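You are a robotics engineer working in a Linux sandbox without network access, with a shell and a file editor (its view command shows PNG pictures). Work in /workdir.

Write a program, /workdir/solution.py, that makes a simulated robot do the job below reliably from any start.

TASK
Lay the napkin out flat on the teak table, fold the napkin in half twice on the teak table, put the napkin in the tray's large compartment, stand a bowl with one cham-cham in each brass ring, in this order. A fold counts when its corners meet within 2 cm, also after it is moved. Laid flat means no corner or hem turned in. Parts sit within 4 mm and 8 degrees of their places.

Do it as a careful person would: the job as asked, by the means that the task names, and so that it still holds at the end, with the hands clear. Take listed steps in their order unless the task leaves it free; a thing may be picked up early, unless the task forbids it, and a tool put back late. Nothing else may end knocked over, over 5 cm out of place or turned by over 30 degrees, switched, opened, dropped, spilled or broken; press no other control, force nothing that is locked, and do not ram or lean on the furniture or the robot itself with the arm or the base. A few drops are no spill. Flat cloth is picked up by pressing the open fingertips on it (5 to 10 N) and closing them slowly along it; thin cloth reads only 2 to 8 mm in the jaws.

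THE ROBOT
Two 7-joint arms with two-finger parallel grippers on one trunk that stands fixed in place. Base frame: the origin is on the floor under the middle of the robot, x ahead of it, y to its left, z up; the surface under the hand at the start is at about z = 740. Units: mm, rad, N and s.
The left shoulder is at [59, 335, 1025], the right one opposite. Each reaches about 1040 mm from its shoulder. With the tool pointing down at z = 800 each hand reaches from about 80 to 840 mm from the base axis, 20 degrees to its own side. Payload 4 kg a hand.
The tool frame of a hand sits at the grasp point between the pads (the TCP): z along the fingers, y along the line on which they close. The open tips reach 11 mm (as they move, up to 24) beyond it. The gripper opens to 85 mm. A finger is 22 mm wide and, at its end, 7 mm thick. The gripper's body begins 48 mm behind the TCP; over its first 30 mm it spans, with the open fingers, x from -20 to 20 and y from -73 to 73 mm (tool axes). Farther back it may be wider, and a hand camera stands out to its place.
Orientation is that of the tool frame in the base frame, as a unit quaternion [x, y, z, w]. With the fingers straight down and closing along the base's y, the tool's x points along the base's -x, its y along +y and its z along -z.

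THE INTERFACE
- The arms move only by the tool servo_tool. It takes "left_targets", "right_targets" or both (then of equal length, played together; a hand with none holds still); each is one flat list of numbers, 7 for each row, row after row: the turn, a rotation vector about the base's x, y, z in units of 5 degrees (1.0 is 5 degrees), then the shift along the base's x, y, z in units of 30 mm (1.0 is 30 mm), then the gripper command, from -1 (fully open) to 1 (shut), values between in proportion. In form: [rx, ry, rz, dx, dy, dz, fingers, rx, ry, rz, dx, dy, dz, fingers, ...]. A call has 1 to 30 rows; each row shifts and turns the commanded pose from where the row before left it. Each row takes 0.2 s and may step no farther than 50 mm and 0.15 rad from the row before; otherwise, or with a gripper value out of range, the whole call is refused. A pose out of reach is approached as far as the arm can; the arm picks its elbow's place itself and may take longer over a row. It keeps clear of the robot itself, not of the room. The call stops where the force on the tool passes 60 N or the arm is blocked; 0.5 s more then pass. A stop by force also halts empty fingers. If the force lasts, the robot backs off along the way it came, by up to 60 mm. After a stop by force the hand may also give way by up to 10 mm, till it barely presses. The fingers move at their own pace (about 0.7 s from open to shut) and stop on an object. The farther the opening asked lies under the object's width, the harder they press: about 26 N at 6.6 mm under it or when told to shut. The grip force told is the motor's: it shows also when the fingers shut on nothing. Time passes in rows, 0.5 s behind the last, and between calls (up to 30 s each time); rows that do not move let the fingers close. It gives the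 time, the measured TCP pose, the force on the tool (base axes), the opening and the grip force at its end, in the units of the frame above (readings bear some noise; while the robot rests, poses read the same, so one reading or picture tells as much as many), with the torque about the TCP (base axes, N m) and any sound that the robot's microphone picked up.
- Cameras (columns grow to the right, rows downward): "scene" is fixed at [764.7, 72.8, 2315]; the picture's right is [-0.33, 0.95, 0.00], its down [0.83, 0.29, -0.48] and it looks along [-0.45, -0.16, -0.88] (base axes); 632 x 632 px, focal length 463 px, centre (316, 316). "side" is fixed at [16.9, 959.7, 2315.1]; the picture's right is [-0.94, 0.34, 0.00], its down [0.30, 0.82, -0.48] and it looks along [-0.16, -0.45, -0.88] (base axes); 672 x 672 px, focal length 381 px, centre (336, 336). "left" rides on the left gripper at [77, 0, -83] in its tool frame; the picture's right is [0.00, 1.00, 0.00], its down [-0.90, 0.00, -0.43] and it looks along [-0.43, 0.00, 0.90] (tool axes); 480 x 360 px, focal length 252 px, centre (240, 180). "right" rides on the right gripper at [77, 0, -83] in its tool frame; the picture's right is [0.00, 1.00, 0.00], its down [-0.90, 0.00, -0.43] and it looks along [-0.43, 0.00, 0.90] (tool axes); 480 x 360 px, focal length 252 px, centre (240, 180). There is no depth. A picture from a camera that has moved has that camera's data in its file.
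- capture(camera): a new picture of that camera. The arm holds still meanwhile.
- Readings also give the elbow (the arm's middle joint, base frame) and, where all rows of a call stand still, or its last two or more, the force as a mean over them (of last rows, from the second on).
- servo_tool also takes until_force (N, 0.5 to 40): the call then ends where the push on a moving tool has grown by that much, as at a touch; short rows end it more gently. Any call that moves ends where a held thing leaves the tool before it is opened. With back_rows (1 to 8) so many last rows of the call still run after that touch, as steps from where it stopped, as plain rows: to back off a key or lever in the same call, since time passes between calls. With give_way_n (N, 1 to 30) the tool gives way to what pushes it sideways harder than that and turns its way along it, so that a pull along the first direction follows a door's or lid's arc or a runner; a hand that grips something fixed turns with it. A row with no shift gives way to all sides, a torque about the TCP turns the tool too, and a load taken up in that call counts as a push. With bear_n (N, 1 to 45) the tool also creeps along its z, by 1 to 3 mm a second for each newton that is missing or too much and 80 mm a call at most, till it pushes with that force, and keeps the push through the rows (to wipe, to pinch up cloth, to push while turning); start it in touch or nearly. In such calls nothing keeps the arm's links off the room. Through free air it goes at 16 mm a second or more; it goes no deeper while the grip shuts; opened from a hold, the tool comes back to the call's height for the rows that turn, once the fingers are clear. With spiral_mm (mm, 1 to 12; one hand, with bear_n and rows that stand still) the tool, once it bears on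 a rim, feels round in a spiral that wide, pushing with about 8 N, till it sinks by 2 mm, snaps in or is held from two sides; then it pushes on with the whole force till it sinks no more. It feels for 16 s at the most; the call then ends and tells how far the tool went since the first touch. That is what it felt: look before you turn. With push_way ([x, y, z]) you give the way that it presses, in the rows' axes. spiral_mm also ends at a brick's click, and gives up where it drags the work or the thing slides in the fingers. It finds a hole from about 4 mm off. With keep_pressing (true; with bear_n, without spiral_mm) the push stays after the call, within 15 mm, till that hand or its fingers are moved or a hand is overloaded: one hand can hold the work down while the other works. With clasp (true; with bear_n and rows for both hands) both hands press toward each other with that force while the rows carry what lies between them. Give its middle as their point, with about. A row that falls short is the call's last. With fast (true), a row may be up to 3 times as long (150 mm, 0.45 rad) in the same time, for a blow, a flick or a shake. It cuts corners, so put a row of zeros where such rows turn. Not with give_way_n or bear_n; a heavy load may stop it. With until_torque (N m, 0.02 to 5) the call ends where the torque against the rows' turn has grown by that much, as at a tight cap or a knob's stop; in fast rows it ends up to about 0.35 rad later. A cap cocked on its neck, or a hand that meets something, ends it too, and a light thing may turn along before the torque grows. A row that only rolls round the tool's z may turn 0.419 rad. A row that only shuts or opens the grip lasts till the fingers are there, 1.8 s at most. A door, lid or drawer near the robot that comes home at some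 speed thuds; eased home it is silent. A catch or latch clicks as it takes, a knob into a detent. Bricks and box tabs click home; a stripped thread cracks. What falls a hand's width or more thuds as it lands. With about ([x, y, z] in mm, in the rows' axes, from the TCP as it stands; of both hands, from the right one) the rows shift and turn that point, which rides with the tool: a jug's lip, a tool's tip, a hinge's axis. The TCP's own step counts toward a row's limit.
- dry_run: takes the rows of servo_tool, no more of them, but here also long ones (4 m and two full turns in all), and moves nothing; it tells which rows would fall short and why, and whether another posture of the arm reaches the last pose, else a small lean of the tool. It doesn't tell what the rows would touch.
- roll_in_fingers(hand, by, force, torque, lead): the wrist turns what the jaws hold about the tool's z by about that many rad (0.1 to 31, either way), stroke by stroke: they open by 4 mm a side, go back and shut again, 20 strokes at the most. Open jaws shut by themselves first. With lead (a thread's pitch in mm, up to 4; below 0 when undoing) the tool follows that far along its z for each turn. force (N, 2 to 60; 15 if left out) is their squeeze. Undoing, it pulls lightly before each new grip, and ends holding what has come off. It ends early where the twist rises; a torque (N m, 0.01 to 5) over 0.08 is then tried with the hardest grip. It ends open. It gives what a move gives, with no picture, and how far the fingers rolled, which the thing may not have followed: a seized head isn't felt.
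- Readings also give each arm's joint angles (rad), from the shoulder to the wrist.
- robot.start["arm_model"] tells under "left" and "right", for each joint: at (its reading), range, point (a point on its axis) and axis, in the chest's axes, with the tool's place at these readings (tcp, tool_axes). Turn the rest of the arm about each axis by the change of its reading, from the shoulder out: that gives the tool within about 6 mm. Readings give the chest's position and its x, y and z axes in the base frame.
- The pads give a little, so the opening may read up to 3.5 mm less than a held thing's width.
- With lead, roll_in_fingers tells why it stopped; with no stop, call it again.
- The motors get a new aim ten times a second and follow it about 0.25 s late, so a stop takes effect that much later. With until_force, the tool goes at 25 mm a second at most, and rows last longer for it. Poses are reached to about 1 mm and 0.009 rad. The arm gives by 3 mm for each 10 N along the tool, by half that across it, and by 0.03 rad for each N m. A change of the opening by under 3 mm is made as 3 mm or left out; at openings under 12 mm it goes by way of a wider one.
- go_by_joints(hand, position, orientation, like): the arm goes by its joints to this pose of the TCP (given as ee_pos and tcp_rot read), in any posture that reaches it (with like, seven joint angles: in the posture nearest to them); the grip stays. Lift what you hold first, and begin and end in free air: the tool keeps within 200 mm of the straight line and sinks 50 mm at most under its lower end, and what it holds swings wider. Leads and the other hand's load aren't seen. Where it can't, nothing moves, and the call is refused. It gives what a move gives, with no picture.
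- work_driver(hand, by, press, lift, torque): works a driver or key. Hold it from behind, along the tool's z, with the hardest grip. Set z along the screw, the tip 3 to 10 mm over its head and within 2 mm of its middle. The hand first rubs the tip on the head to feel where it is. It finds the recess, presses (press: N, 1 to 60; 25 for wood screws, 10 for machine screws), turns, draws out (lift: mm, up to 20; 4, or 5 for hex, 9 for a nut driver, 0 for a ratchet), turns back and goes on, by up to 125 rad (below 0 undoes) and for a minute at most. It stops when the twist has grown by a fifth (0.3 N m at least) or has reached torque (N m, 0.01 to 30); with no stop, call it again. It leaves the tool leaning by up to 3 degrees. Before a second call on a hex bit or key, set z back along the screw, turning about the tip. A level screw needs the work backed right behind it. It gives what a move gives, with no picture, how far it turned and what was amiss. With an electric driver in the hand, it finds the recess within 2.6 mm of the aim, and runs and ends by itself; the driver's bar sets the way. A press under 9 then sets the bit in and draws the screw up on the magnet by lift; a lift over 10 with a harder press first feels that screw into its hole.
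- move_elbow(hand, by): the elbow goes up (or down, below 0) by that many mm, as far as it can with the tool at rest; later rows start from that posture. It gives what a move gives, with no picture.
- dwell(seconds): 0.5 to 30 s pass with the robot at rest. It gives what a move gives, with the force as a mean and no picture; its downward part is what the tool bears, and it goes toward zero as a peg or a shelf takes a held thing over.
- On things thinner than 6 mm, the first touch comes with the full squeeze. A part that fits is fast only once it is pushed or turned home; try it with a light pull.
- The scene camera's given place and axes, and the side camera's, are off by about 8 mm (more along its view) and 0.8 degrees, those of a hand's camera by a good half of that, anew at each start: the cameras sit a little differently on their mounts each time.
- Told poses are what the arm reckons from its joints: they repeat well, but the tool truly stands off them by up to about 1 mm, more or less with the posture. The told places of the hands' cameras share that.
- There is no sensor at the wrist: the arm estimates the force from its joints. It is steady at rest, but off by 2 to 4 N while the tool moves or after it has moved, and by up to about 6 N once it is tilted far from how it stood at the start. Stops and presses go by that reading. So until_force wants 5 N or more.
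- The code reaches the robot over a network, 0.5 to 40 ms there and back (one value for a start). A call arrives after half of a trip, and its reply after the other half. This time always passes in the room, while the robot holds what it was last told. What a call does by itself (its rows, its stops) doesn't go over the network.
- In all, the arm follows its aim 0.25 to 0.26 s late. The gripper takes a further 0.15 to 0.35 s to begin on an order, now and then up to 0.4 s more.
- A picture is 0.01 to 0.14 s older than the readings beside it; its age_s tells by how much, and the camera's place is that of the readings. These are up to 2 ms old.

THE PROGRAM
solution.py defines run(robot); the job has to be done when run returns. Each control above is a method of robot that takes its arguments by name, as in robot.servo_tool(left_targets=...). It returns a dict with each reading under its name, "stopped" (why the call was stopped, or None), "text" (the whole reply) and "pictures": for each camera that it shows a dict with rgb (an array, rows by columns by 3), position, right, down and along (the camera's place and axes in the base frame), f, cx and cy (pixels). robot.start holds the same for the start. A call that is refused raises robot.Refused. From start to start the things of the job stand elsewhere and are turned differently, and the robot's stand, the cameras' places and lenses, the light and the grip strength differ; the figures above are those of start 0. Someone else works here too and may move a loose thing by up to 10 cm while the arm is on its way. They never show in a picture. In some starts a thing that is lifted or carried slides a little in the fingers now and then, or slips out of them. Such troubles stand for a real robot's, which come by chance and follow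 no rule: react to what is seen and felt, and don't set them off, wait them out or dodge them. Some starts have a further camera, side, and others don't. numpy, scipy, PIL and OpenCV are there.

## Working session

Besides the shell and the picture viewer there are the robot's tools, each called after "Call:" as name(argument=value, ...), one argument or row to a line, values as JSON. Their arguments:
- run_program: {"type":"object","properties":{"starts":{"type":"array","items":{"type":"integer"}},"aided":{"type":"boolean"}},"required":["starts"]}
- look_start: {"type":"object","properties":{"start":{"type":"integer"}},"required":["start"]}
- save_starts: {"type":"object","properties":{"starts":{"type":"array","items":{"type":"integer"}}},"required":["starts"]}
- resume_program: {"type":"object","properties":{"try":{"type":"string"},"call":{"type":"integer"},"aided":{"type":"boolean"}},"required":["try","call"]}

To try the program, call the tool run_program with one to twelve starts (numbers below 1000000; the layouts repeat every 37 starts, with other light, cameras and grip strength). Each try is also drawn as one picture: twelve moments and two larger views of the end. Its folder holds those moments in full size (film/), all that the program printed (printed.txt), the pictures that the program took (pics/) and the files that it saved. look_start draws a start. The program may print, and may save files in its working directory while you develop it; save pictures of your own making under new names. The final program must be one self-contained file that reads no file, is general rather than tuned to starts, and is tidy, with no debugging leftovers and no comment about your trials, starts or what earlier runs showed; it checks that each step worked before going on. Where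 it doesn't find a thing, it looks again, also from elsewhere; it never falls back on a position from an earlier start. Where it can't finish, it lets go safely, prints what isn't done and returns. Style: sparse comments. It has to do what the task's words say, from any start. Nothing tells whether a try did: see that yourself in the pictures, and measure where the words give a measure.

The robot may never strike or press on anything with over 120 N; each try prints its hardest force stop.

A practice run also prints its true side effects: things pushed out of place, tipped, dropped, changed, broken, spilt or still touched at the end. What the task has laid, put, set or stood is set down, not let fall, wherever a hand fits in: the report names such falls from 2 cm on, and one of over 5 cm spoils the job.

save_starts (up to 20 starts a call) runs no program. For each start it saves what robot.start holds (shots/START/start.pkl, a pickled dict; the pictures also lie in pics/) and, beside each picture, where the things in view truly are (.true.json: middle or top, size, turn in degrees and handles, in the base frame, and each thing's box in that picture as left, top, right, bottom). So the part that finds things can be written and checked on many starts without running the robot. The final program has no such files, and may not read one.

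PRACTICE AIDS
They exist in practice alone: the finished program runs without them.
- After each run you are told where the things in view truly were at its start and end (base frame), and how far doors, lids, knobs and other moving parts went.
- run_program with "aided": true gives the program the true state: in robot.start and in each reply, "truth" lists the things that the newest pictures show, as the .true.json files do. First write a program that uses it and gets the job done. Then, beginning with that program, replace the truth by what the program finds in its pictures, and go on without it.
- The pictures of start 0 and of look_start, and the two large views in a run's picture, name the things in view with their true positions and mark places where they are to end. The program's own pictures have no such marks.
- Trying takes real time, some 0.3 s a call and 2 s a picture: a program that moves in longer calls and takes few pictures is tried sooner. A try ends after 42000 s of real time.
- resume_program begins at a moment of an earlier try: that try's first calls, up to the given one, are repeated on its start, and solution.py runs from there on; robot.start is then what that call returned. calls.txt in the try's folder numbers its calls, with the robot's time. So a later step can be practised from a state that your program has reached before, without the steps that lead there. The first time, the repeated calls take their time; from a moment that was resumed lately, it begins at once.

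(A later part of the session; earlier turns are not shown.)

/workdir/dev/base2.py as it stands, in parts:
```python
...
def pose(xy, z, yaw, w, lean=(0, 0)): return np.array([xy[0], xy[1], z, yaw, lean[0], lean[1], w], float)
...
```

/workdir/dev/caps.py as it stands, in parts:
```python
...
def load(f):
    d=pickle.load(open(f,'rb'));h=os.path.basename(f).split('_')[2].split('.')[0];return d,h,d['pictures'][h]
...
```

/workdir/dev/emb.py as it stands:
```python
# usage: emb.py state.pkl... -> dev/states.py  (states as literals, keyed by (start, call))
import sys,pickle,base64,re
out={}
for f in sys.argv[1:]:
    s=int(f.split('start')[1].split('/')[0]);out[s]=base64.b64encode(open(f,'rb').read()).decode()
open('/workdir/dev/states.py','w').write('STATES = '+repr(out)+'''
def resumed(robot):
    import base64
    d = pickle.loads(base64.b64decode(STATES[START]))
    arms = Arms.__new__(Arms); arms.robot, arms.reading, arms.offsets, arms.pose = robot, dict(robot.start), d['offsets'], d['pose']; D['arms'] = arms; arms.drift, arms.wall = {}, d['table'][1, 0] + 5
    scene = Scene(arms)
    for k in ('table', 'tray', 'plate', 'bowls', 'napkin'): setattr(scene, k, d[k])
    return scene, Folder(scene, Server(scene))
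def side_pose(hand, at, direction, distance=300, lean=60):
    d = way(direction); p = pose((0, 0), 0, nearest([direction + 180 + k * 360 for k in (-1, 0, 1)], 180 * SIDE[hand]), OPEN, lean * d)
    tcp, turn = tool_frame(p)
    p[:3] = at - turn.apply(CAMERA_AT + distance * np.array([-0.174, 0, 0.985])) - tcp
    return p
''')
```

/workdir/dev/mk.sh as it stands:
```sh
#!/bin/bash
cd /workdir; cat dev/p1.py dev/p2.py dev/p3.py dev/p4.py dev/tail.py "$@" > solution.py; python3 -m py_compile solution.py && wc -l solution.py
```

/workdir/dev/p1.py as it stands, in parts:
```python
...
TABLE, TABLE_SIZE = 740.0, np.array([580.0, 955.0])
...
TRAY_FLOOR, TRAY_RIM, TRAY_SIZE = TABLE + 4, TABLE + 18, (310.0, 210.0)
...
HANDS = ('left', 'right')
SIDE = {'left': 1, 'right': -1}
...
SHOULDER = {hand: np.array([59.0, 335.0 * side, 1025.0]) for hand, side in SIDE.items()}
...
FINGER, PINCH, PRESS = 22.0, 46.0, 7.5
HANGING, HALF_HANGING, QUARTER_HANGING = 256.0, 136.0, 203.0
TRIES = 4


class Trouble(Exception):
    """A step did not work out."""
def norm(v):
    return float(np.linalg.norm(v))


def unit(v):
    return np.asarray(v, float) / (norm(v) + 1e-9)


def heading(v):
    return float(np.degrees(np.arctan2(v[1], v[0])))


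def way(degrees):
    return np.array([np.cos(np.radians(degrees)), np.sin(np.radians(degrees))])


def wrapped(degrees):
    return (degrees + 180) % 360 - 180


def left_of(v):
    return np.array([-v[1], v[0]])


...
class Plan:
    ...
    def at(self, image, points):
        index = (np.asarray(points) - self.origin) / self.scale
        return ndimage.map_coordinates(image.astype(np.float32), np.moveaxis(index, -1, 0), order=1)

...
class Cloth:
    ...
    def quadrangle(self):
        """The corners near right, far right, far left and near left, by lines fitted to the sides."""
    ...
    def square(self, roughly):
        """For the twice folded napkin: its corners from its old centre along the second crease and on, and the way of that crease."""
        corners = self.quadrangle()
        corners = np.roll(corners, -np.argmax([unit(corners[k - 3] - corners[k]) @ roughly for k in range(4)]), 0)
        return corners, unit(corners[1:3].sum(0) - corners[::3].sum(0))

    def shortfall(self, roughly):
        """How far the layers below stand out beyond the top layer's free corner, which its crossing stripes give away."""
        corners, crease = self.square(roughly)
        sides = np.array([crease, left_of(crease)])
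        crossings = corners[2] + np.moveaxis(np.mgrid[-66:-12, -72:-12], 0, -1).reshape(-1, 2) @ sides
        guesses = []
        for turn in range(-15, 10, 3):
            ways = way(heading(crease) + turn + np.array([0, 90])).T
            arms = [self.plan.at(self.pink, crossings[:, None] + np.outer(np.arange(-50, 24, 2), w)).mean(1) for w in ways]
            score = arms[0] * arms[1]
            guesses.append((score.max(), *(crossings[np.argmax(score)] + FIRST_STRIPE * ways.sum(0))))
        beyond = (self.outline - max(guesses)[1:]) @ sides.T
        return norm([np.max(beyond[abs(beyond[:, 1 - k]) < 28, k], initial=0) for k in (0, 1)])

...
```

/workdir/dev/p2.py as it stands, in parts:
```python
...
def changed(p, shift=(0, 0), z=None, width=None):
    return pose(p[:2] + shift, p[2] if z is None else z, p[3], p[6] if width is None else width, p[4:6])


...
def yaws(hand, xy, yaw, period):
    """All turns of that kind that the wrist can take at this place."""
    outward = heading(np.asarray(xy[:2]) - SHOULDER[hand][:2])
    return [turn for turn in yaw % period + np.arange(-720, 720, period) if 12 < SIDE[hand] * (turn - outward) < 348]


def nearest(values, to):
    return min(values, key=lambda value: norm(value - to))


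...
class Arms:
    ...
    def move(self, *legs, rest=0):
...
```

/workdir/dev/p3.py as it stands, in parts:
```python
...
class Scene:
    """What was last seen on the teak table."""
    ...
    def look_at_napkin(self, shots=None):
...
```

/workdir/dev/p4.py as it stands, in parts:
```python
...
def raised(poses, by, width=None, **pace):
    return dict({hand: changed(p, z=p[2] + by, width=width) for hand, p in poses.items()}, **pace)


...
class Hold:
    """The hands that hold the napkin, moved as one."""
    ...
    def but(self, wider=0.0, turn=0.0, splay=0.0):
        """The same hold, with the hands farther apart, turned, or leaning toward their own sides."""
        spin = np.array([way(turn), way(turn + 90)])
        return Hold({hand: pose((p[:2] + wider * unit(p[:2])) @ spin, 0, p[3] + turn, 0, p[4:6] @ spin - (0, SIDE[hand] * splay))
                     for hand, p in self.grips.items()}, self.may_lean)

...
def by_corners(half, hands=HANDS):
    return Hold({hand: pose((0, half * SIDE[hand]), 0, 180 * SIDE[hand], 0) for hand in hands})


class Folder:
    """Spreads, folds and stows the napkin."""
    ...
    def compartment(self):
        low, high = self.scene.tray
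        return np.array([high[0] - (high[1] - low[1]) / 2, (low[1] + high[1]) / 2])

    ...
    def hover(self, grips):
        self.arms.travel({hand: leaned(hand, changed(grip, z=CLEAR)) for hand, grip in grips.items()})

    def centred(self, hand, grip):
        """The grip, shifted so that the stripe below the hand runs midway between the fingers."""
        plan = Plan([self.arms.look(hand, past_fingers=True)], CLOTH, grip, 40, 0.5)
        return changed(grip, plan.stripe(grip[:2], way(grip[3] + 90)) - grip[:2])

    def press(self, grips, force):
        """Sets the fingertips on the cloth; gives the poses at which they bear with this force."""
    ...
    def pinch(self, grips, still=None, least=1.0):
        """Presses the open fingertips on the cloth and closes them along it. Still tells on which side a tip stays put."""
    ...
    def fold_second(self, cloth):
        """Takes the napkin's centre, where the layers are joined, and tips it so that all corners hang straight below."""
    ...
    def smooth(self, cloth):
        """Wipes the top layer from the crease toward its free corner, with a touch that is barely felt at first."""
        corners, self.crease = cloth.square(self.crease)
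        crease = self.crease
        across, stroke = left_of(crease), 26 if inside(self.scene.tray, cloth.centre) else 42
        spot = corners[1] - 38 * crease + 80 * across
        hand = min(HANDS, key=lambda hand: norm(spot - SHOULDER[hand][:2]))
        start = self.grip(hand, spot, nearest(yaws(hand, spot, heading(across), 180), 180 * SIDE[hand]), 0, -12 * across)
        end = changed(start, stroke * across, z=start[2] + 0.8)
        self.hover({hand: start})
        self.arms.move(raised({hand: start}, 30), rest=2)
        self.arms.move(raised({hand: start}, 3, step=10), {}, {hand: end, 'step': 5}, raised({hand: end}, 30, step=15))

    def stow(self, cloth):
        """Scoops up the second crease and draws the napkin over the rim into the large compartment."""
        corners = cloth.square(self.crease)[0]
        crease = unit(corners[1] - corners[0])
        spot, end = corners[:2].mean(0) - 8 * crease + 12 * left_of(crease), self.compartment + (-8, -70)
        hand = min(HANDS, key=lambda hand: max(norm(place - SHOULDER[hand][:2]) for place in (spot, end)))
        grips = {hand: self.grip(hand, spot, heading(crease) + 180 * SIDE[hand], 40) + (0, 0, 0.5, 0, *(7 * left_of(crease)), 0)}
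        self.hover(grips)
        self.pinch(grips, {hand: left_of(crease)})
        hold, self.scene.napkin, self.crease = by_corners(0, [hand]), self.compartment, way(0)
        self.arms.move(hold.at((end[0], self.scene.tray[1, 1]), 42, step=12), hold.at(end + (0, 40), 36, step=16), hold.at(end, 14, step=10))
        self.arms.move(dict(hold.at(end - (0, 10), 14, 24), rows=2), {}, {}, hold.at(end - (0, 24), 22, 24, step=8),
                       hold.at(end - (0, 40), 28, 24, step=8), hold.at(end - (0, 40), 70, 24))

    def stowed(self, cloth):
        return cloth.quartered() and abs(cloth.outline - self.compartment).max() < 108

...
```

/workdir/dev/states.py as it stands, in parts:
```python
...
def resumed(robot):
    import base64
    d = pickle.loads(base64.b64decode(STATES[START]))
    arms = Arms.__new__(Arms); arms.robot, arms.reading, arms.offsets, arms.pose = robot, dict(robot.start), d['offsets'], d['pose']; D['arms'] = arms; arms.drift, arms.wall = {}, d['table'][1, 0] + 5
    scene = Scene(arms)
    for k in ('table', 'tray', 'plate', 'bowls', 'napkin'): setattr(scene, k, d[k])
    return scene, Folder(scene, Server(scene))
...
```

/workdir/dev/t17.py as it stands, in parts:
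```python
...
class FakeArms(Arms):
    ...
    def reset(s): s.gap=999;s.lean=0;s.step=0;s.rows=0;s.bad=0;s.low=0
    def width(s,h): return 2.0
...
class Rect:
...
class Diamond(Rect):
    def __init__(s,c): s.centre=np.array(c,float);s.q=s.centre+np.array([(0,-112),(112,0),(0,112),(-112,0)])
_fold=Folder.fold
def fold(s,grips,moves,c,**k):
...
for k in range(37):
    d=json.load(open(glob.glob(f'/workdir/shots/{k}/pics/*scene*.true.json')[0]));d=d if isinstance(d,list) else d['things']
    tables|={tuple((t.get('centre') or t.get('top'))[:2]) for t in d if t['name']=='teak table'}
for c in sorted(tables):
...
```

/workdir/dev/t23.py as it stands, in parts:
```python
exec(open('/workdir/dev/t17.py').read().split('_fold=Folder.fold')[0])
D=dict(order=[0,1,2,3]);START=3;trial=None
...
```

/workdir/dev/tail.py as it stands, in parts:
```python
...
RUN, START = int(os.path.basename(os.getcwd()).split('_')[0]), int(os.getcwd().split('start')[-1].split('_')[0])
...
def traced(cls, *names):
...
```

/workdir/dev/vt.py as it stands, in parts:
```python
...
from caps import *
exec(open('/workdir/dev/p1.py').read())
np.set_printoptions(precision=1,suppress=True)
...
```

```bash
cd /workdir; ls sim dev | tr '\n' ' '; sed -n 1,200p sim/m.py
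```

```text
dev: ba.pkl ba.py base0.py base1.py base2.py caps.py cl.py e1.py e10.py e11.py e2.py e3.py e4.py e5.py e6.py e7.py e8.py e9.py emb.py f2.py fc.py keys0.py m0.png m20.png mk.sh mont.py n.png off off.py p1.py p1_065.py p1_071.py p1n.py p2.py p3.py p4.py p4_020.py p4_028.py p4_033.py p4_047.py p4_048.py p4_058.py p4_065.py p4_071.py res.sh rt.py rv.py s1.py states.py sum.py t.png t1.png t1.py t10.py t11.py t12.py t13.py t14.py t15.py t16.py t17.py t18.py t19.py t2.png t2.py t20.py t21.py t22.py t23.py t24.py t25.py t3.py t4.py t5.py t6.py t7.py t8.py t9.py tail.py tile.py ts1.png ts2.png vt.py x1.py x10.py x11.py x12.py x13.py x14.py x15.py x16.py x17.py x18.py x19.py x2.py x20.py x21.py x22.py x23.py x24.py x25.py x26.py x27.py x3.py x4.py x5.py x6.py x7.py x8.py x9.py xc.py xd.py zc.py  sim: a.py b.py bad.pkl c.py e.py go.sh jobs1 jobs2 l.py last.pkl lasts1.pkl lasts2.pkl m.py out1 out2 sec.py strip.pkl strip1.pkl v.py vv.py w.py # my own toy model of napkin + two grippers, driven by the same Folder code
import os;os.environ['OMP_NUM_THREADS']='1';os.environ['OPENBLAS_NUM_THREADS']='1'
import sys,time,pickle,mujoco,warnings;warnings.simplefilter("ignore");mujoco.set_mju_user_warning(lambda s:None)
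for p in ('p1','p2','p3','p4'): exec(open(f'/workdir/dev/{p}.py').read())
np.set_printoptions(precision=1,suppress=True,linewidth=200)
N=17;CORN=[(N-1,0),(N-1,N-1),(0,N-1),(0,0)]
def xml(young=1e2,mass=.02,mu=.8,table=.5,dt=.001,tray=(0,0),its=100,flip=1,rad=.0007,damp=.0001,solver='CG',hard=.97,**k):
    g=''.join(f'''<body name="m{h}" mocap="true" pos="0 {s} 1"/><body name="h{h}" pos="0 {s} 1" gravcomp="1"><freejoint/><inertial pos="0 0 0" mass="1" diaginertia=".01 .01 .01"/>'''+
      ''.join(f'''<body gravcomp="1"><joint name="j{h}{k}" type="slide" axis="0 {sg} 0" damping="60" armature=".3" range="0 .05"/><geom type="mesh" mesh="f" pos="0 {sg*.0035} -.022" mass=".05" friction="1.2" contype="2" conaffinity="5" solref=".004 1" solimp="{hard} {hard} .001" priority="1"/></body>''' for k,sg in((0,1),(1,-1)))+'</body>' for h,s in SIDE.items())
    tx,ty=np.array(tray)/1e3
    t=''.join(f'<geom type="box" pos="{tx+x} {ty+y} {.74+z/2}" size="{a} {b} {z/2}" friction="{table}" contype="1" conaffinity="0"/>' for x,y,a,b,z in((0,0,.155,.105,.004),(0,.103,.155,.002,.018),(0,-.103,.155,.002,.018),(.153,0,.002,.105,.018),(-.052,0,.002,.105,.018)))
    e=k.get('edge');top=f'<geom type="plane" size="2 2 .1" pos="0 0 .74" friction="{table}" contype="1" conaffinity="0"/>'
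    if e: top=f'<geom type="box" size=".4 .6 .02" pos="{e/1e3+.403} 0 .72" friction="{table}" contype="1" conaffinity="0"/><geom type="capsule" size=".003" fromto="{e/1e3+.003} -.5 .737 {e/1e3+.003} .5 .737" friction="{table}" contype="2" conaffinity="4" priority="2"/>'
    pts=''.join(f'<body name="v{i*N+j}" pos="{(i-8)*.0194} {(j-8)*.0194} 0"><joint type="slide" axis="1 0 0"/><joint type="slide" axis="0 1 0"/><joint type="slide" axis="0 0 1"/><geom size="{rad}" mass="{mass/N/N}" friction=".01" contype="0" conaffinity="1"/></body>' for i in range(N) for j in range(N));el=[]
    for i in range(N-1):
        for j in range(N-1):
            a,b,c,d=i*N+j,(i+1)*N+j,(i+1)*N+j+1,i*N+j+1
            el+=[a,b,d,b,c,d] if flip else [a,b,c,a,c,d]
    patches='';E=np.array(el).reshape(16,16,6);P=k.get('patch',4)
    for i in range(0,16,P):
        for j in range(0,16,P):
            u,inv=np.unique(E[i:i+P,j:j+P],return_inverse=True)
            patches+=f"""<flex name="p{i}_{j}" dim="2" body="{' '.join(f'v{x}' for x in u)}" vertex="{'0 0 0 '*len(u)}" element="{' '.join(map(str,inv.ravel()))}" radius="{rad}"><contact contype="4" conaffinity="6" selfcollide="auto" internal="false" friction="{mu}" solref=".006 1" solimp=".9 .95 .001" condim="3"/></flex>"""
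    return f'''<mujoco><size memory="200M"/><option timestep="{dt}" solver="{solver}" iterations="{its}" tolerance="1e-6" jacobian="sparse" integrator="Euler" cone="{k.get('cone','pyramidal')}" impratio="{k.get('imp',1)}"/>
<asset><mesh name="f" vertex="-0.011 -0.0035 -0.022 -0.011 -0.0035 0.022 -0.011 0.0035 -0.022 -0.011 0.0035 0.022 0.011 -0.0035 -0.022 0.011 -0.0035 0.022 0.011 0.0035 -0.022 0.011 0.0035 0.022"/></asset><default><geom solref=".004 1" solimp="{hard} {hard} .001"/></default><worldbody>{top}{t}{g}
{pts}</worldbody><deformable><flex name="c" dim="2" body="{' '.join(f'v{i}' for i in range(N*N))}" vertex="{'0 0 0 '*N*N}" element="{' '.join(map(str,el))}" radius="{rad}">
<elasticity young="{young}" poisson="0" thickness=".001" elastic2d="bend" damping="{damp}"/>
<contact contype="0" conaffinity="0" selfcollide="none" internal="false"/></flex>{patches}</deformable>
<equality><flex flex="c" solref=".004 1" solimp="{k.get('soft',.95)} .99 .001"/>{''.join(f'<weld body1="m{h}" body2="h{h}" solref=".035 1" solimp=".2 .2 .001"/><joint joint1="j{h}0" joint2="j{h}1" solref=".005 1"/>' for h in HANDS)}{''.join(f'<connect body1="v{i}" body2="h{h}" anchor="0 0 0" active="false" solref=".004 1" solimp=".99 .99 .001"/>' for h in HANDS for i in range(24))}</equality>
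<actuator>{''.join(f'<position joint="j{h}{k}" kp="8000" forcerange="-30 30" forcelimited="true"/>' for h in HANDS for k in(0,1))}</actuator></mujoco>'''
class Toy(Arms):
    def __init__(s,**k):
        s.m=mujoco.MjModel.from_xml_string(xml(**k));s.d=mujoco.MjData(s.m);s.pose={h:aside(h) for h in HANDS};s.drift={};s.wall=9999;s.snaps=[];s.shut=k.get('shut',3.5);s.glued={};s.T=.2
        s.reading={h+'_joint angles':[0]*7 for h in HANDS};s.b=s.m.flex_vertbodyid[:N*N];s.qa=s.m.jnt_qposadr[s.m.body_jntadr[s.b]][0];s.m.dof_damping[16:]=k.get('air',2e-4)
        s.put(s.pose);s.kd,s.ks,s.kx=k.get('kd',1.6e-5),k.get('ks',0),k.get('kx',0);el=s.m.flex_elem.reshape(-1,3)[:512];E={}
        for t in el:
            for a in range(3): E.setdefault(tuple(sorted((t[a],t[a-1]))),[]).append(t[a-2])
        s.H=np.array([(*e,*o) for e,o in E.items() if len(o)==2]);I=np.arange(N*N).reshape(N,N);s.rest=s.m.body_pos[s.b].copy()
        s.S=np.r_[np.c_[I[2:].ravel(),I[:-2].ravel()],np.c_[I[:,2:].ravel(),I[:,:-2].ravel()]] if not s.kx else s.H[:,2:];s.L=np.linalg.norm(s.rest[s.S[:,0]]-s.rest[s.S[:,1]],axis=1)
    def bend(s):
        x=s.d.qpos[s.qa:].reshape(-1,3)+s.rest;F=np.zeros((N*N,3))
        def add(i,g):
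            for c in range(3): F[:,c]+=np.bincount(i,g[:,c],N*N)
        if s.kd:
            a,b,c,d=(x[i] for i in s.H.T);e=b-a;l=np.linalg.norm(e,axis=1)[:,None];n1,n2=np.cross(e,c-a),np.cross(d-a,e);A1,A2=(n1*n1).sum(1)[:,None],(n2*n2).sum(1)[:,None]
            th=np.arctan2((np.cross(n1,n2)*e/l).sum(1),(n1*n2).sum(1))[:,None];gc,gd=-l*n1/A1,-l*n2/A2;tc,td=((c-a)*e).sum(1)[:,None]/l**2,((d-a)*e).sum(1)[:,None]/l**2;M=-s.kd*th*(l/.0194)**2
            add(s.H.T.ravel(),np.vstack([M*g for g in(-(1-tc)*gc-(1-td)*gd,-tc*gc-td*gd,gc,gd)]))
        if s.ks or s.kx:
            e=x[s.S[:,0]]-x[s.S[:,1]];l=np.linalg.norm(e,axis=1)+1e-6;g=((s.ks or s.kx)*(s.L-l)/l)[:,None]*e;add(s.S.T.ravel(),np.vstack([g,-g]))
        s.d.qfrc_applied[16:]=F.ravel()
    def aim(s,h,p):
        i=HANDS.index(h);s.d.mocap_pos[i]=p[:3]/1e3;s.d.mocap_quat[i]=np.roll(tool_frame(p)[1].as_quat(),1);s.d.ctrl[2*i:2*i+2]=max(p[6],s.shut)/2e3
    def put(s,poses):
        for h,p in poses.items():
            i=HANDS.index(h);s.aim(h,p);s.d.qpos[9*i:9*i+9]=*s.d.mocap_pos[i],*s.d.mocap_quat[i],p[6]/2e3,p[6]/2e3;s.pose[h]=p;s.reading[h+'_ee_pos']=tool_frame(p)[0]
    def travel(s,t): s.put({h:t.get(h,aside(h)) for h in HANDS})
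    @property
    def v(s): return 1e3*(s.d.qpos[s.qa:].reshape(-1,3)+s.m.body_pos[s.b]).reshape(N,N,3)
    def set(s,v): s.d.qpos[s.qa:]=(v.reshape(-1,3)/1e3-s.m.body_pos[s.b]).ravel();s.d.qvel[:]=0
    def width(s,h): i=HANDS.index(h);return max(1.01,1e3*s.d.qpos[9*i+7:9*i+9].sum())
    def force(s,h):
        i=HANDS.index(h);return s.d.efc_force[s.d.efc_type==0][7*i:7*i+3]*1.0 if 0 else (s.d.qpos[9*i:9*i+3]-s.d.mocap_pos[i])*3300
    def wait(s,t):
        for _ in range(int(t/s.m.opt.timestep)):
            if s.kd or s.ks or s.kx: s.bend()
            mujoco.mj_step(s.m,s.d)
    def snap(s,tag=''): s.snaps.append((tag,s.v.copy(),{h:(s.d.qpos[9*i:9*i+9].copy()) for i,h in enumerate(HANDS)}))
    def feel(s,h,on):
        i=HANDS.index(h);g=[j for j in range(s.m.ngeom) if s.m.body_rootid[s.m.geom_bodyid[j]]==s.m.body('h'+h).id]
        s.m.geom_contype[g]=2*on;s.m.geom_conaffinity[g]=5*on
    def glue(s,h,width):
        e=s.m.neq-48+24*HANDS.index(h)
        if width>9 and h in s.glued: s.d.eq_active[e:e+24]=0;s.glued.pop(h);s.feel(h,1)
    def pin(s,h,ids,world):
        i=HANDS.index(h);e=s.m.neq-48+24*i;q=s.d.qpos[9*i:9*i+7];loc=Rotation.from_quat(np.roll(q[3:],-1)).inv().apply(world/1e3-q[:3]);s.glued[h]=ids
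        for n,j in enumerate(ids): s.m.eq_obj1id[e+n]=s.b[j];s.m.eq_data[e+n,:6]=0,0,0,*loc[n];s.d.eq_active[e+n]=1
    def ideal(s,grips,still=None,top=()):
        s.put(grips);v=s.v.reshape(-1,3).copy();plan={}
        for h,g in grips.items():
            s.feel(h,0);a,c=way(g[3]),way(g[3]+90);x,y=(v[:,:2]-g[:2])@a,(v[:,:2]-g[:2])@c;band=abs(x)<17
            y0=y[band][np.argmin(abs(y[band]))];ids=np.flatnonzero(band&(abs(y-y0)<27));k=np.round((y[ids]-y0)/19.4)
            lay=np.array([sum((abs(x[ids]-x[j])<9.7)&(k==kj)&(v[ids,2]<v[j,2])) for j,kj in zip(ids,k)])
            if h in top: ids,k,lay=ids[lay>0],k[lay>0],lay[lay>0]*0
            plan[h]=ids,k,lay,g[:2]+np.outer(x[ids],a),c,y0,(still[h]*g[6]/2 if still else np.zeros(2))
        for t in np.linspace(0,1,60):
            for h,(ids,k,lay,base,c,y0,sh) in plan.items():
                s.aim(h,changed(grips[h],t*sh,width=(1-t)*grips[h][6]));half=(1-t)*19.4+t*(.8+1.6*lay)
                w=np.c_[base+np.outer(k*half+(1-t)*y0,c)+t*sh,740.8+1.5*lay+(k==0)*np.sqrt(19.4**2-((1-t)*19.4+t*1.5)**2)]
                u=min(1,5*t);s.pin(h,ids,u*w+(1-u)*v[ids])
            s.wait(.02)
        s.pose.update({h:changed(g,plan[h][-1],width=0) for h,g in grips.items()});s.snap('shut');s.move(raised(dict((h,s.pose[h]) for h in grips),22,step=9))
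    def play(s,path):
        k=10
        for a,b in zip(path,path[1:]):
            for j in range(k):
                for h in b: s.aim(h,a[h]+(b[h]-a[h])*(j+1)/k)
                s.wait(s.T/k+1e-9)
            s.snap()
            for h in b: s.glue(h,b[h][6])
        s.wait(.2);s.pose.update(path[-1]);s.reading.update({h+'_ee_pos':tool_frame(p)[0] for h,p in path[-1].items()})
    def corners(s): return np.array([s.v[c] for c in CORN])
    def meet(s): q=s.corners();return [round(norm(q[i]-q[j])) for i,j in((0,1),(1,2),(2,3),(3,0),(0,2),(1,3))]
class Seen:
    def __init__(s,arms):
        v=arms.v.reshape(-1,3);s.centre=v[:,:2].mean(0);m=np.zeros((1400,1400),'u1')
        for e in arms.m.flex_elem.reshape(-1,3)[:512]: cv2.fillPoly(m,[np.round(v[e,:2]+(0,700)).astype('i')[:,::-1].copy()],1)
        s.mask=m>0;s.plan=type('P',(),dict(origin=np.array([0,-700.]),scale=1));s.outline=Cloth.trace(s);s.area=m.sum()
    quadrangle=Cloth.quadrangle
def world(c=(583,-42),**k):
    c=np.array(c,float);arms=Toy(tray=c+(-100,-308),**k);sc=Scene(arms);sc.table=c+np.outer((-.5,.5),TABLE_SIZE);sc.tray=c+(-100,-308)+np.outer((-.5,.5),TRAY_SIZE);sc.plate=c+(0,300);sc.bowls=[]
    f=Folder(sc,None);f.centred=lambda h,g:g;f.pinch=arms.ideal
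    v=arms.v;v[...,:2]+=f.middle;v[...,2]=740.8;arms.set(v);return arms,f
def draw(arms,snaps,views=((0,90),(-35,25)),size=230,name='/workdir/dev/t%s.png'%os.environ.get('O',''),cols=8,half=150):
    el=arms.m.flex_elem.reshape(-1,3)[:512];ims=[];ij=np.mgrid[:N,:N].reshape(2,-1).T[el].mean(1)
    col=np.array([(235,90,80),(90,200,90),(100,130,245),(230,120,230)])[np.select([(ij[:,0]>8)&(ij[:,1]<8),ij[:,0]>8,ij[:,1]>8],[0,1,2],3)]
    for tag,v,hands in snaps:
        v=v.reshape(-1,3);c=(v.max(0)+v.min(0))/2;colm=[]
        for az,elv in views:
            d=np.array([*(np.cos(np.radians(elv))*way(az)),-np.sin(np.radians(elv))]);r=np.array([*way(az-90),0]);u=np.cross(r,d);k=size/2/half
            px=lambda p:np.round(16*(np.stack([(p-c)@r,-(p-c)@u],-1)*k+size/2)).astype('i')
            im=np.full((size,size,3),50,'u1')
            for t in np.arange(-200,201,50):
                for a,b in(((t,-200),(t,200)),((-200,t),(200,t))): cv2.line(im,*map(tuple,px(np.array([[*(c[:2]+a),740],[*(c[:2]+b),740]]))),(75,75,75),1,cv2.LINE_AA,4)
            zb=np.full((size,size),1e9);P=px(v)/16;dep=v@d;n=np.cross(v[el[:,1]]-v[el[:,0]],v[el[:,2]]-v[el[:,0]]);n/=np.linalg.norm(n,axis=1)[:,None]+1e-9
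            for e,cc,nn in zip(el,col,n):
                p=P[e];lo=np.maximum(np.floor(p.min(0)).astype(int),0);hi=np.minimum(np.ceil(p.max(0)).astype(int)+1,size);M=np.c_[p,np.ones(3)]
                if (hi<=lo).any() or abs(np.linalg.det(M))<1e-3: continue
                X,Y=np.meshgrid(np.arange(lo[0],hi[0]),np.arange(lo[1],hi[1]));w=np.dstack([X,Y,np.ones(X.shape)])@np.linalg.inv(M);z=w@dep[e];sl=(slice(lo[1],hi[1]),slice(lo[0],hi[0]))
                ok=(w>-.02).all(-1)&(z<zb[sl]);zb[sl][ok]=z[ok];im[sl][ok]=(cc*(.45+.55*abs(nn@unit(d+.6*r-.6*u)))*(1-.25*(w.min(-1)<.05))[...,None])[ok]
            for q in hands.values():
                R=Rotation.from_quat(np.roll(q[3:7],-1))
                for sg in(1,-1): cv2.polylines(im,[px(q[:3]*1e3+R.apply([(x,sg*(q[7]*1e3+3),z) for x,z in((-11,-44),(-11,0),(11,0),(11,-44))]))],0,(255,255,0),1,cv2.LINE_AA,4)
            colm.append(im)
        im=np.vstack(colm);cv2.putText(im,tag,(3,13),0,.42,(255,255,255),1);ims.append(im)
    ims+=[ims[0]*0]*(-len(ims)%cols);cv2.imwrite(name,np.vstack([np.hstack(ims[i:i+cols]) for i in range(0,len(ims),cols)])[...,::-1])
def some(snaps,n,a=0): return [(f'{i} '+snaps[i][0],)+snaps[i][1:] for i in np.linspace(a,len(snaps)-1,n).round().astype(int)]
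def strip(arms,f,up=14,shear=0,at=None):
    """the state after fold 1, made by hand"""
    v=arms.v;x0=f.front+25 if at is None else at
    for i in range(N):
        k=abs(i-8);top=i>8
        v[i,:,0]=x0+(0 if k==0 else np.sqrt(19.4**2-(up-(3 if top else 0))**2)+(k-1)*19.4)
        v[i,:,2]=740.75+(up if k==0 else 1.6*top+1.4*(top and k==1));v[i,:,1]-=shear*k/8*top
    arms.set(v);arms.wait(.6)
```

```bash
cd /workdir
python3 - <<'E'
p=open('dev/p1.py').read()
p=p.replace("        corners = self.quadrangle()\n        corners = np.roll(corners, -np.argmax([unit(corners[k - 3]","        corners = self.quadrangle()[::HANDED]\n        corners = np.roll(corners, -np.argmax([unit(corners[k - 3]")
p=p.replace("sides = np.array([crease, left_of(crease)])","sides = np.array([crease, HANDED * left_of(crease)])")
p=p.replace("ways = way(heading(crease) + turn + np.array([0, 90])).T","ways = way(heading(crease) + HANDED * (turn + np.array([0, 90]))).T")
p=p.replace("TRIES = 4\n","TRIES = 4\nHANDED = 1\n")
open('dev/p1.py','w').write(p)
p=open('dev/p4.py').read()
p=p.replace("across, stroke = left_of(crease),","across, stroke = HANDED * left_of(crease),")
a=p.index("    def stow(self, cloth):");b=p.index("    def stowed(")
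p=p[:a]+'''    def align(self, cloth):
        """Turns and slides the folded napkin under two fingertips, until its second crease faces the compartment."""
        corners, crease = cloth.square(self.crease)
        spot, end = corners.mean(0), np.array([self.compartment[0], self.scene.tray[1, 1] + 135])
        turn = wrapped(90 - 90 * HANDED - heading(crease))
        hand = min(HANDS, key=lambda hand: max(norm(place - SHOULDER[hand][:2]) for place in (spot, end)))
        yaw = nearest(yaws(hand, spot, heading(crease) + 45 * HANDED, 90), 160 * SIDE[hand] - turn / 2)
        start, stop = self.grip(hand, spot, yaw, 70), self.grip(hand, end, yaw + turn, 70)
        self.hover({hand: start})
        pressed = self.press({hand: start}, 5)[hand]
        way_there = [self.grip(hand, spot + done * (end - spot), yaw + done * turn, 70) for done in np.linspace(0, 1, 9)]
        legs = [{hand: changed(p, z=p[2] + pressed[2] - start[2]), 'step': 10} for p in way_there]
        self.scene.napkin = end
        self.arms.move(*legs, {}, raised({hand: stop}, 30, step=15))
        self.crease = way(heading(crease) + turn)

    def stow(self, cloth, off=-8):
        """Scoops up the second crease and draws the napkin over the rim into the large compartment."""
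        corners = cloth.square(self.crease)[0]
        crease = unit(corners[1] - corners[0])
        across = HANDED * left_of(crease)
        spot, end = corners[:2].mean(0) + off * crease + 12 * across, self.compartment + (off * HANDED, -66)
        hand = min(HANDS, key=lambda hand: max(norm(place - SHOULDER[hand][:2]) for place in (spot, end)))
        grips = {hand: self.grip(hand, spot, heading(across) - 90 + 180 * SIDE[hand], 40) + (0, 0, 0.5, 0, *(7 * across), 0)}
        self.hover(grips)
        self.pinch(grips, {hand: across})
        hold, self.scene.napkin, self.crease = by_corners(0, [hand]), self.compartment, HANDED * way(0)
        self.arms.move(hold.at((end[0], self.scene.tray[1, 1]), 42, step=12), hold.at(end + (0, 40), 36, step=16), hold.at(end, 14, step=10))
        self.arms.move(dict(hold.at(end - (0, 10), 14, 24), rows=2), {}, {}, hold.at(end - (0, 20), 22, 24, step=8),
                       hold.at(end - (0, 34), 28, 24, step=8), hold.at(end - (0, 34), 70, 24))

'''+p[b:]
open('dev/p4.py','w').write(p)
E
cat > dev/x28.py <<'E'
HANDED = -1
def true_corners(robot):
    rep = robot.r.capture(camera='scene'); D['calls'] += 1
    t = [t for t in rep.get('truth', []) if t['name'] == 'napkin']
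    return np.array(t[0]['own_corners'], float) if t else np.full((4, 3), 0.0)
def told(robot, what, u):
    K = true_corners(robot)[D['order'][::HANDED]]; m = K[1:3, :2].mean(0)
    log('RESULT', what, 'max', max(meet(K)), 'u', ((K[:, :2] - m) @ u).round(), 'v', ((K[:, :2] - m) @ left_of(u) * HANDED).round(), 'z', (K[:, 2] - 740).round(), 'K', m.round(), 'head', round(heading(u)), 'w', [D['arms'].width(h) for h in HANDS])
    return K
def seen(f, what):
    cloth = f.scene.look_at_napkin(); f.crease = cloth.square(f.crease)[1]
    told(f.arms.robot, what + ' short %.0f' % cloth.shortfall(f.crease), f.crease); return cloth
COMB = ((-150, 195, 22), (-90, 150, 22), (-30, 105, 22), (30, 62, 20), (80, 36, 16), (232, 28, 16), (245, 13, 14), (260, 13, 9))
def fold_comb(self, cloth):
    near_right, far_right, far_left, near_left = cloth.quadrangle()
    out, edge = left_of(unit(near_right + far_right - far_left - near_left)), (near_right + near_left) / 2
    rim, ahead = np.array([self.compartment[0], self.scene.tray[1, 1]]), way(90)
    options = []
    for hand, lean in itertools.product(HANDS, (45, 39, 33)):
        with contextlib.suppress(Trouble):
            spot = edge + (9 + 6 * self.misses + FINGER / 2 * np.cos(np.radians(lean))) * out
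            grip = self.grip(hand, spot, heading(out) + 180 * SIDE[hand], PINCH, lean * out)
            hold = Hold({hand: pose(spot + 60 * out, 0, grip[3], 0, grip[4:6] - 42 * out)})
            lift, hold = hold.at(hold.centre, QUARTER_HANGING + 28, step=20), hold.but(turn=-heading(out))
            end = rim + (0, COMB[-1][0])
            moves = ([lift, hold.at(rim - (0, 180), QUARTER_HANGING + 32, step=20), {'rows': 4}], [hold.at(rim + (0, y), z, step=step) for y, z, step in COMB],
                     [dict(hold.at(end + 12 * ahead, 13, 24), rows=2), {}, {}, hold.at(end + 43 * ahead, 14, 24, step=12), hold.at(end + 43 * ahead, 60, 24)])
            strain = 0.008 * max(norm(leg[hand][4:6]) for leg in moves[1]) ** 2 - 2.5 * grip[4:6] @ out
            options.append((strain, hand, grip, moves))
    if not options: raise Trouble('the napkin is out of reach')
    _, hand, grip, moves = min(options, key=lambda option: option[0])
    log('GRIP', hand, grip, 'start', moves[0][1][hand], 'end', moves[1][-1][hand])
    self.hover({hand: grip})
    self.pinch({hand: self.centred(hand, grip)}, least=1.45)
    self.folded, self.scene.napkin, self.crease = True, rim + (0, 155), way(-45)
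    for legs, what in zip(moves, (' hang', ' laid', None)):
        self.arms.move(*legs)
        if what: told(self.arms.robot, what, self.crease)
fold_comb.__name__ = 'fold_second'; Folder.fold_second = fold_comb
traced(Folder, 'fold_second', 'align')
def trial(robot):
    scene, f = resumed(robot)
    o = {593: 3, 609: 3, 618: 3, 612: 2, 615: 1, 598: 1}[START]; D['order'] = [(o + k) % 4 for k in range(4)]
    f.fold_second(scene.look_at_napkin()); cloth = seen(f, 'fold')
    f.align(cloth); cloth = seen(f, 'twist')
    for k in range(2): f.smooth(cloth); cloth = seen(f, 'wipe')
E
cat > dev/t26.py <<'E'
exec(open('/workdir/dev/t17.py').read().split('_fold=Folder.fold')[0])
D=dict(order=[0,1,2,3]);START=3;trial=None;traced=lambda *a:0
L=[]
def log(*a):
    if a[0] in('skip','GRIP'): L.append(' '.join(map(str,a[1:])))
def meet(q): return [0]
exec(open('/workdir/dev/'+sys.argv[1]).read())
true_corners=lambda r:np.zeros((4,3))
np.set_printoptions(precision=0,suppress=True)
tables=set()
for k in range(37):
    d=json.load(open(glob.glob(f'/workdir/shots/{k}/pics/*scene*.true.json')[0]));d=d if isinstance(d,list) else d['things']
    tables|={tuple((t.get('centre') or t.get('top'))[:2]) for t in d if t['name']=='teak table'}
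for c in sorted(tables):
    c=np.array(c);arms=FakeArms();arms.robot=None;D['arms']=arms;sc=Scene(arms);sc.table=c+np.outer((-.5,.5),TABLE_SIZE);sc.tray=c+(-100,-308)+np.outer((-.5,.5),TRAY_SIZE);sc.plate=c+(60,-203+343+70);sc.bowls=[c+(-200,-203+370+38)]
    arms.wall=sc.table[1,0]+5;f=Folder(sc,None);f.centred=lambda h,g:g;L.clear();o=[]
    for job in (lambda:f.fold_second(Rect(f.crease_place+(50,0),80,158)),lambda:f.align(Diamond(sc.napkin)),lambda:f.smooth(Rect(sc.napkin,80,80)),lambda:f.stow(Rect(sc.napkin,80,80))):
        arms.reset()
        try: job();o.append((round(arms.step),round(arms.bad),round(arms.lean)))
        except Trouble as t: o.append(str(t)[-20:])
    print(c,L[0].replace('  ',' ') if L else '',*o)
E
python3 dev/t26.py x28.py; ls runs/065_start{609,618,612,615,598}/state_*fold_second*
```

```text
[483. -92.] left [ 349. -124. 749. 180.  45.  0.  46.] start [ 433. -475. 983. 180.  19. -34.  0.] end [433. -35. 755. 180.  3.  0.  0.] (43, 715, 45) (38, 506, 3) (34, 561, 12) (41, 574, 12)
[483. -42.] right [ 337. -74. 749. -180.  45.  0.  46.] start [ 433. -425. 977. -180.  3.  0.  0.] end [ 433.  15. 755. -180.  3.  0.  0.] (39, 542, 45) (44, 551, 3) (48, 495, 12) (43, 495, 12)
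[483.   8.] right [ 337. -24. 749. -180.  45.  0.  46.] start [ 433. -375. 977. -180.  3.  0.  0.] end [ 433.  65. 755. -180.  3.  0.  0.] (42, 579, 45) (44, 588, 3) (48, 495, 12) (38, 523, 12)
[483.  58.] right [ 337.  26. 749. -180.  45.  0.  46.] start [ 433. -325. 977. -180.  3.  0.  0.] end [ 433. 115. 755. -180.  3.  0.  0.] (38, 618, 45) (47, 626, 3) (34, 528, 12) (41, 556, 12)
runs/065_start598/state_80_fold_second.pkl
runs/065_start609/state_93_fold_second.pkl
runs/065_start612/state_149_fold_second.pkl
runs/065_start615/state_54_fold_second.pkl
runs/065_start618/state_97_fold_second.pklTraceback (most recent call last):
  File "/workdir/dev/t26.py", line 19, in <module>
    try: job();o.append((round(arms.step),round(arms.bad),round(arms.lean)))
         ~~~^^
  File "/workdir/dev/t26.py", line 17, in <lambda>
    for job in (lambda:f.fold_second(Rect(f.crease_place+(50,0),80,158)),lambda:f.align(Diamond(sc.napkin)),lambda:f.smooth(Rect(sc.napkin,80,80)),lambda:f.stow(Rect(sc.napkin,80,80))):
                                                                                ~~~~~~~^^^^^^^^^^^^^^^^^^^^
  File "<string>", line 415, in align
  File "<string>", line 58, in nearest
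ValueError: min() iterable argument is empty
```

```bash
cd /workdir; sed -i 's/except Trouble as t: o.append(str(t)\[-20:\])/except Exception as t: o.append(str(t)[-30:])/' dev/t26.py; python3 dev/t26.py x28.py | cut -c1-200
```

```text
[483. -92.] left [ 349. -124. 749. 180.  45.  0.  46.] start [ 433. -475. 983. 180.  19. -34.  0.] end [433. -35. 755. 180.  3.  0.  0.] (43, 715, 45) (38, 506, 3) (34, 561, 12) (41, 574, 12)
[483. -42.] right [ 337. -74. 749. -180.  45.  0.  46.] start [ 433. -425. 977. -180.  3.  0.  0.] end [ 433.  15. 755. -180.  3.  0.  0.] (39, 542, 45) (44, 551, 3) (48, 495, 12) (43, 495, 12)
[483.   8.] right [ 337. -24. 749. -180.  45.  0.  46.] start [ 433. -375. 977. -180.  3.  0.  0.] end [ 433.  65. 755. -180.  3.  0.  0.] (42, 579, 45) (44, 588, 3) (48, 495, 12) (38, 523, 12)
[483.  58.] right [ 337.  26. 749. -180.  45.  0.  46.] start [ 433. -325. 977. -180.  3.  0.  0.] end [ 433. 115. 755. -180.  3.  0.  0.] (38, 618, 45) (47, 626, 3) (34, 528, 12) (41, 556, 12)
[ 533. -242.]  the napkin is out of reach n() iterable argument is empty n() iterable argument is empty the fingers have no room
[533. -42.] right [ 337. -74. 749. -180.  45.  0.  46.] start [ 483. -425. 977. -180.  3.  0.  0.] end [ 483.  15. 755. -180.  3.  0.  0.] (39, 576, 45) (44, 585, 3) (48, 500, 12) (36, 533, 12)
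[533.   8.] right [ 337. -24. 749. -180.  45.  0.  46.] start [ 483. -375. 977. -180.  3.  0.  0.] end [ 483.  65. 755. -180.  3.  0.  0.] (42, 611, 45) (44, 619, 3) (48, 525, 12) (39, 561, 12)
[533.  58.] right [ 337.  26. 749. -180.  45.  0.  46.] start [ 483. -325. 977. -180.  3.  0.  0.] end [ 483. 115. 755. -180.  3.  0.  0.] (38, 648, 45) (47, 656, 3) (34, 565, 12) (42, 591, 12)
[ 583. -142.] left [ 382. -174. 749. 180.  45.  0.  46.] start [ 533. -525. 986. 180.  30. -49.  0.] end [533. -85. 755. 180.  3.  0.  0.] (39, 716, 58) (40, 610, 3) (34, 591, 12) (41, 603, 12)
[583. -92.] left [ 365. -124. 749. 180.  45.  0.  46.] start [ 533. -475. 985. 180.  26. -40.  0.] end [533. -35. 755. 180.  3.  0.  0.] (43, 717, 48) (38, 581, 3) (34, 626, 12) (41, 637, 12)
[583. -42.] right [ 365. -74. 749. -180.  45.  0.  46.] start [ 533. -425. 977. -180.  3.  0.  0.] end [ 533.  15. 755. -180.  3.  0.  0.] (39, 612, 45) (44, 620, 3) (48, 543, 12) (37, 574, 12)
[ 633. -142.] left [ 415. -174. 749. 180.  45.  0.  46.] start [ 583. -525. 986. 180.  35. -53.  0.] end [583. -85. 755. 180.  3.  0.  0.] (39, 717, 64) (41, 649, 3) (34, 629, 12) (41, 640, 12)
[633. -92.] left [ 415. -124. 749. 180.  45.  0.  46.] start [ 583. -475. 985. 180.  31. -44.  0.] end [583. -35. 755. 180.  3.  0.  0.] (43, 718, 54) (39, 621, 3) (34, 661, 12) (41, 672, 12)
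[633. -42.] right [ 415. -74. 749. -180.  45.  0.  46.] start [ 583. -425. 977. -180.  3.  0.  0.] end [ 583.  15. 755. -180.  3.  0.  0.] (39, 650, 45) (44, 658, 3) (48, 587, 12) (38, 617, 12)
[683. -92.] right [ 465. -124. 749. -180.  45.  0.  46.] start [ 633. -475. 977. -180.  3.  0.  0.] end [ 633. -35. 755. -180.  3.  0.  0.] (37, 663, 45) (44, 670, 3) (34, 699, 12) (41, 709, 12)
[683.   8.] right [ 465. -24. 749. -180.  45.  0.  46.] start [ 633. -375. 977. -180.  3.  0.  0.] end [ 633.  65. 755. -180.  3.  0.  0.] (43, 714, 45) (44, 715, 5) (40, 652, 12) (42, 683, 12)
[683. 208.] left [504. 176. 749. 180. 45.  0. 46.] start [ 633. -175. 980. 180.  15. -11.  0.] end [633. 265. 755. 180.  3.  0.  0.] (36, 717, 45) (44, 616, 3) (34, 622, 12) (41, 715, 16)
[683. 308.] left [548. 276. 749. 180. 45.  0. 46.] start [633. -75. 978. 180.  8. -3.  0.] end [633. 365. 755. 180.  3.  0.  0.] (33, 715, 45) (44, 596, 3) (34, 599, 12) (41, 715, 12)
[ 733. -142.] right [ 515. -174. 749. -180.  45.  0.  46.] start [ 683. -525. 977. -180.  3.  0.  0.] end [ 683. -85. 755. -180.  3.  0.  0.] (36, 697, 45) (44, 690, 3) (34, 708, 12) (41, 707, 12)
```

```bash
cd /workdir; python3 dev/emb.py runs/065_start{598,609,612,615,618}/state_*fold_second*; dev/mk.sh dev/states.py dev/x28.py
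```

```text
1592 solution.py
```

Call:
resume_program(
  try="065_start615",
  call=54,
  aided=true,
)

```text
start 615: the program ran to its end; ended at 163 s after 29 calls; force stops 0; side effects: none; picture: runs/074_start615/film.png
truly, at the start (base frame, mm): napkin middle [549.0, 280.0, 767.0], its own corners [[641.0, 223.0, 741.0], [594.0, 319.0, 741.0], [543.0, 412.0, 741.0], [447.0, 202.0, 741.0]], 29% lying open; teak table top [683.0, 208.0, 740.0], turned 90.0 degrees; tray's large compartment top [634.0, -100.0, 744.0], turned 90.0 degrees; steel katori bowl middle [483.0, 599.0, 754.0], turned 121.0 degrees; coconut cham-cham middle [676.0, 520.0, 755.0], turned 166.0 degrees; steel katori bowl middle [458.0, 464.0, 754.0], turned -112.0 degrees; coconut cham-cham middle [663.0, 467.0, 755.0], turned 166.0 degrees; teal tray middle [583.0, -100.0, 749.0], turned -90.0 degrees; sweets plate middle [669.0, 494.0, 748.0], turned 76.0 degrees
truly, at the end (base frame, mm): napkin middle [633.0, 142.0, 743.0], its own corners [[553.0, 210.0, 743.0], [555.0, 204.0, 741.0], [554.0, 211.0, 741.0], [562.0, 218.0, 742.0]], 26% lying open; teak table top [683.0, 208.0, 740.0], turned 90.0 degrees; tray's large compartment top [634.0, -100.0, 744.0], turned 90.0 degrees; steel katori bowl middle [483.0, 599.0, 754.0], turned 121.0 degrees; coconut cham-cham middle [676.0, 520.0, 755.0], turned 166.0 degrees; steel katori bowl middle [458.0, 464.0, 754.0], turned -112.0 degrees; coconut cham-cham middle [663.0, 467.0, 755.0], turned 166.0 degrees; teal tray middle [583.0, -100.0, 749.0], turned -90.0 degrees; sweets plate middle [669.0, 494.0, 748.0], turned 76.0 degrees
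EXC Trouble('stopped in row 29 (left hand): the held thing left the tool; the commanded pose is now the measured one')
```

Call:
resume_program(
  try="065_start618",
  call=97,
  aided=true,
)

```text
start 618: the program ran to its end; ended at 284 s after 49 calls; force stops 0; side effects: none; picture: runs/075_start618/film.png
truly, at the start (base frame, mm): napkin middle [363.0, 1.0, 761.0], its own corners [[443.0, -56.0, 741.0], [416.0, 40.0, 741.0], [382.0, 106.0, 741.0], [249.0, -44.0, 741.0]], 22% lying open; teak table top [483.0, 8.0, 740.0], turned 90.0 degrees; tray's large compartment top [434.0, -300.0, 744.0], turned 90.0 degrees; steel katori bowl middle [334.0, 393.0, 754.0], turned 144.0 degrees; coconut cham-cham middle [540.0, 262.0, 755.0], turned -142.0 degrees; steel katori bowl middle [334.0, 260.0, 754.0], turned 175.0 degrees; coconut cham-cham middle [574.0, 219.0, 755.0], turned -142.0 degrees; sweets plate middle [557.0, 240.0, 748.0], turned 128.0 degrees; teal tray middle [383.0, -300.0, 749.0], turned -90.0 degrees; chrome bezel middle [515.0, 572.0, 743.0], turned -90.0 degrees
truly, at the end (base frame, mm): napkin middle [441.0, -43.0, 747.0], its own corners [[374.0, -7.0, 743.0], [391.0, 52.0, 742.0], [344.0, 23.0, 741.0], [372.0, 20.0, 743.0]], 25% lying open; teak table top [483.0, 8.0, 740.0], turned 90.0 degrees; tray's large compartment top [434.0, -300.0, 744.0], turned 90.0 degrees; steel katori bowl middle [334.0, 393.0, 754.0], turned 144.0 degrees; coconut cham-cham middle [540.0, 262.0, 755.0], turned -142.0 degrees; steel katori bowl middle [334.0, 260.0, 754.0], turned 175.0 degrees; coconut cham-cham middle [574.0, 219.0, 755.0], turned -142.0 degrees; teal tray middle [383.0, -300.0, 749.0], turned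 -90.0 degrees; sweets plate middle [557.0, 240.0, 748.0], turned 128.0 degrees
```

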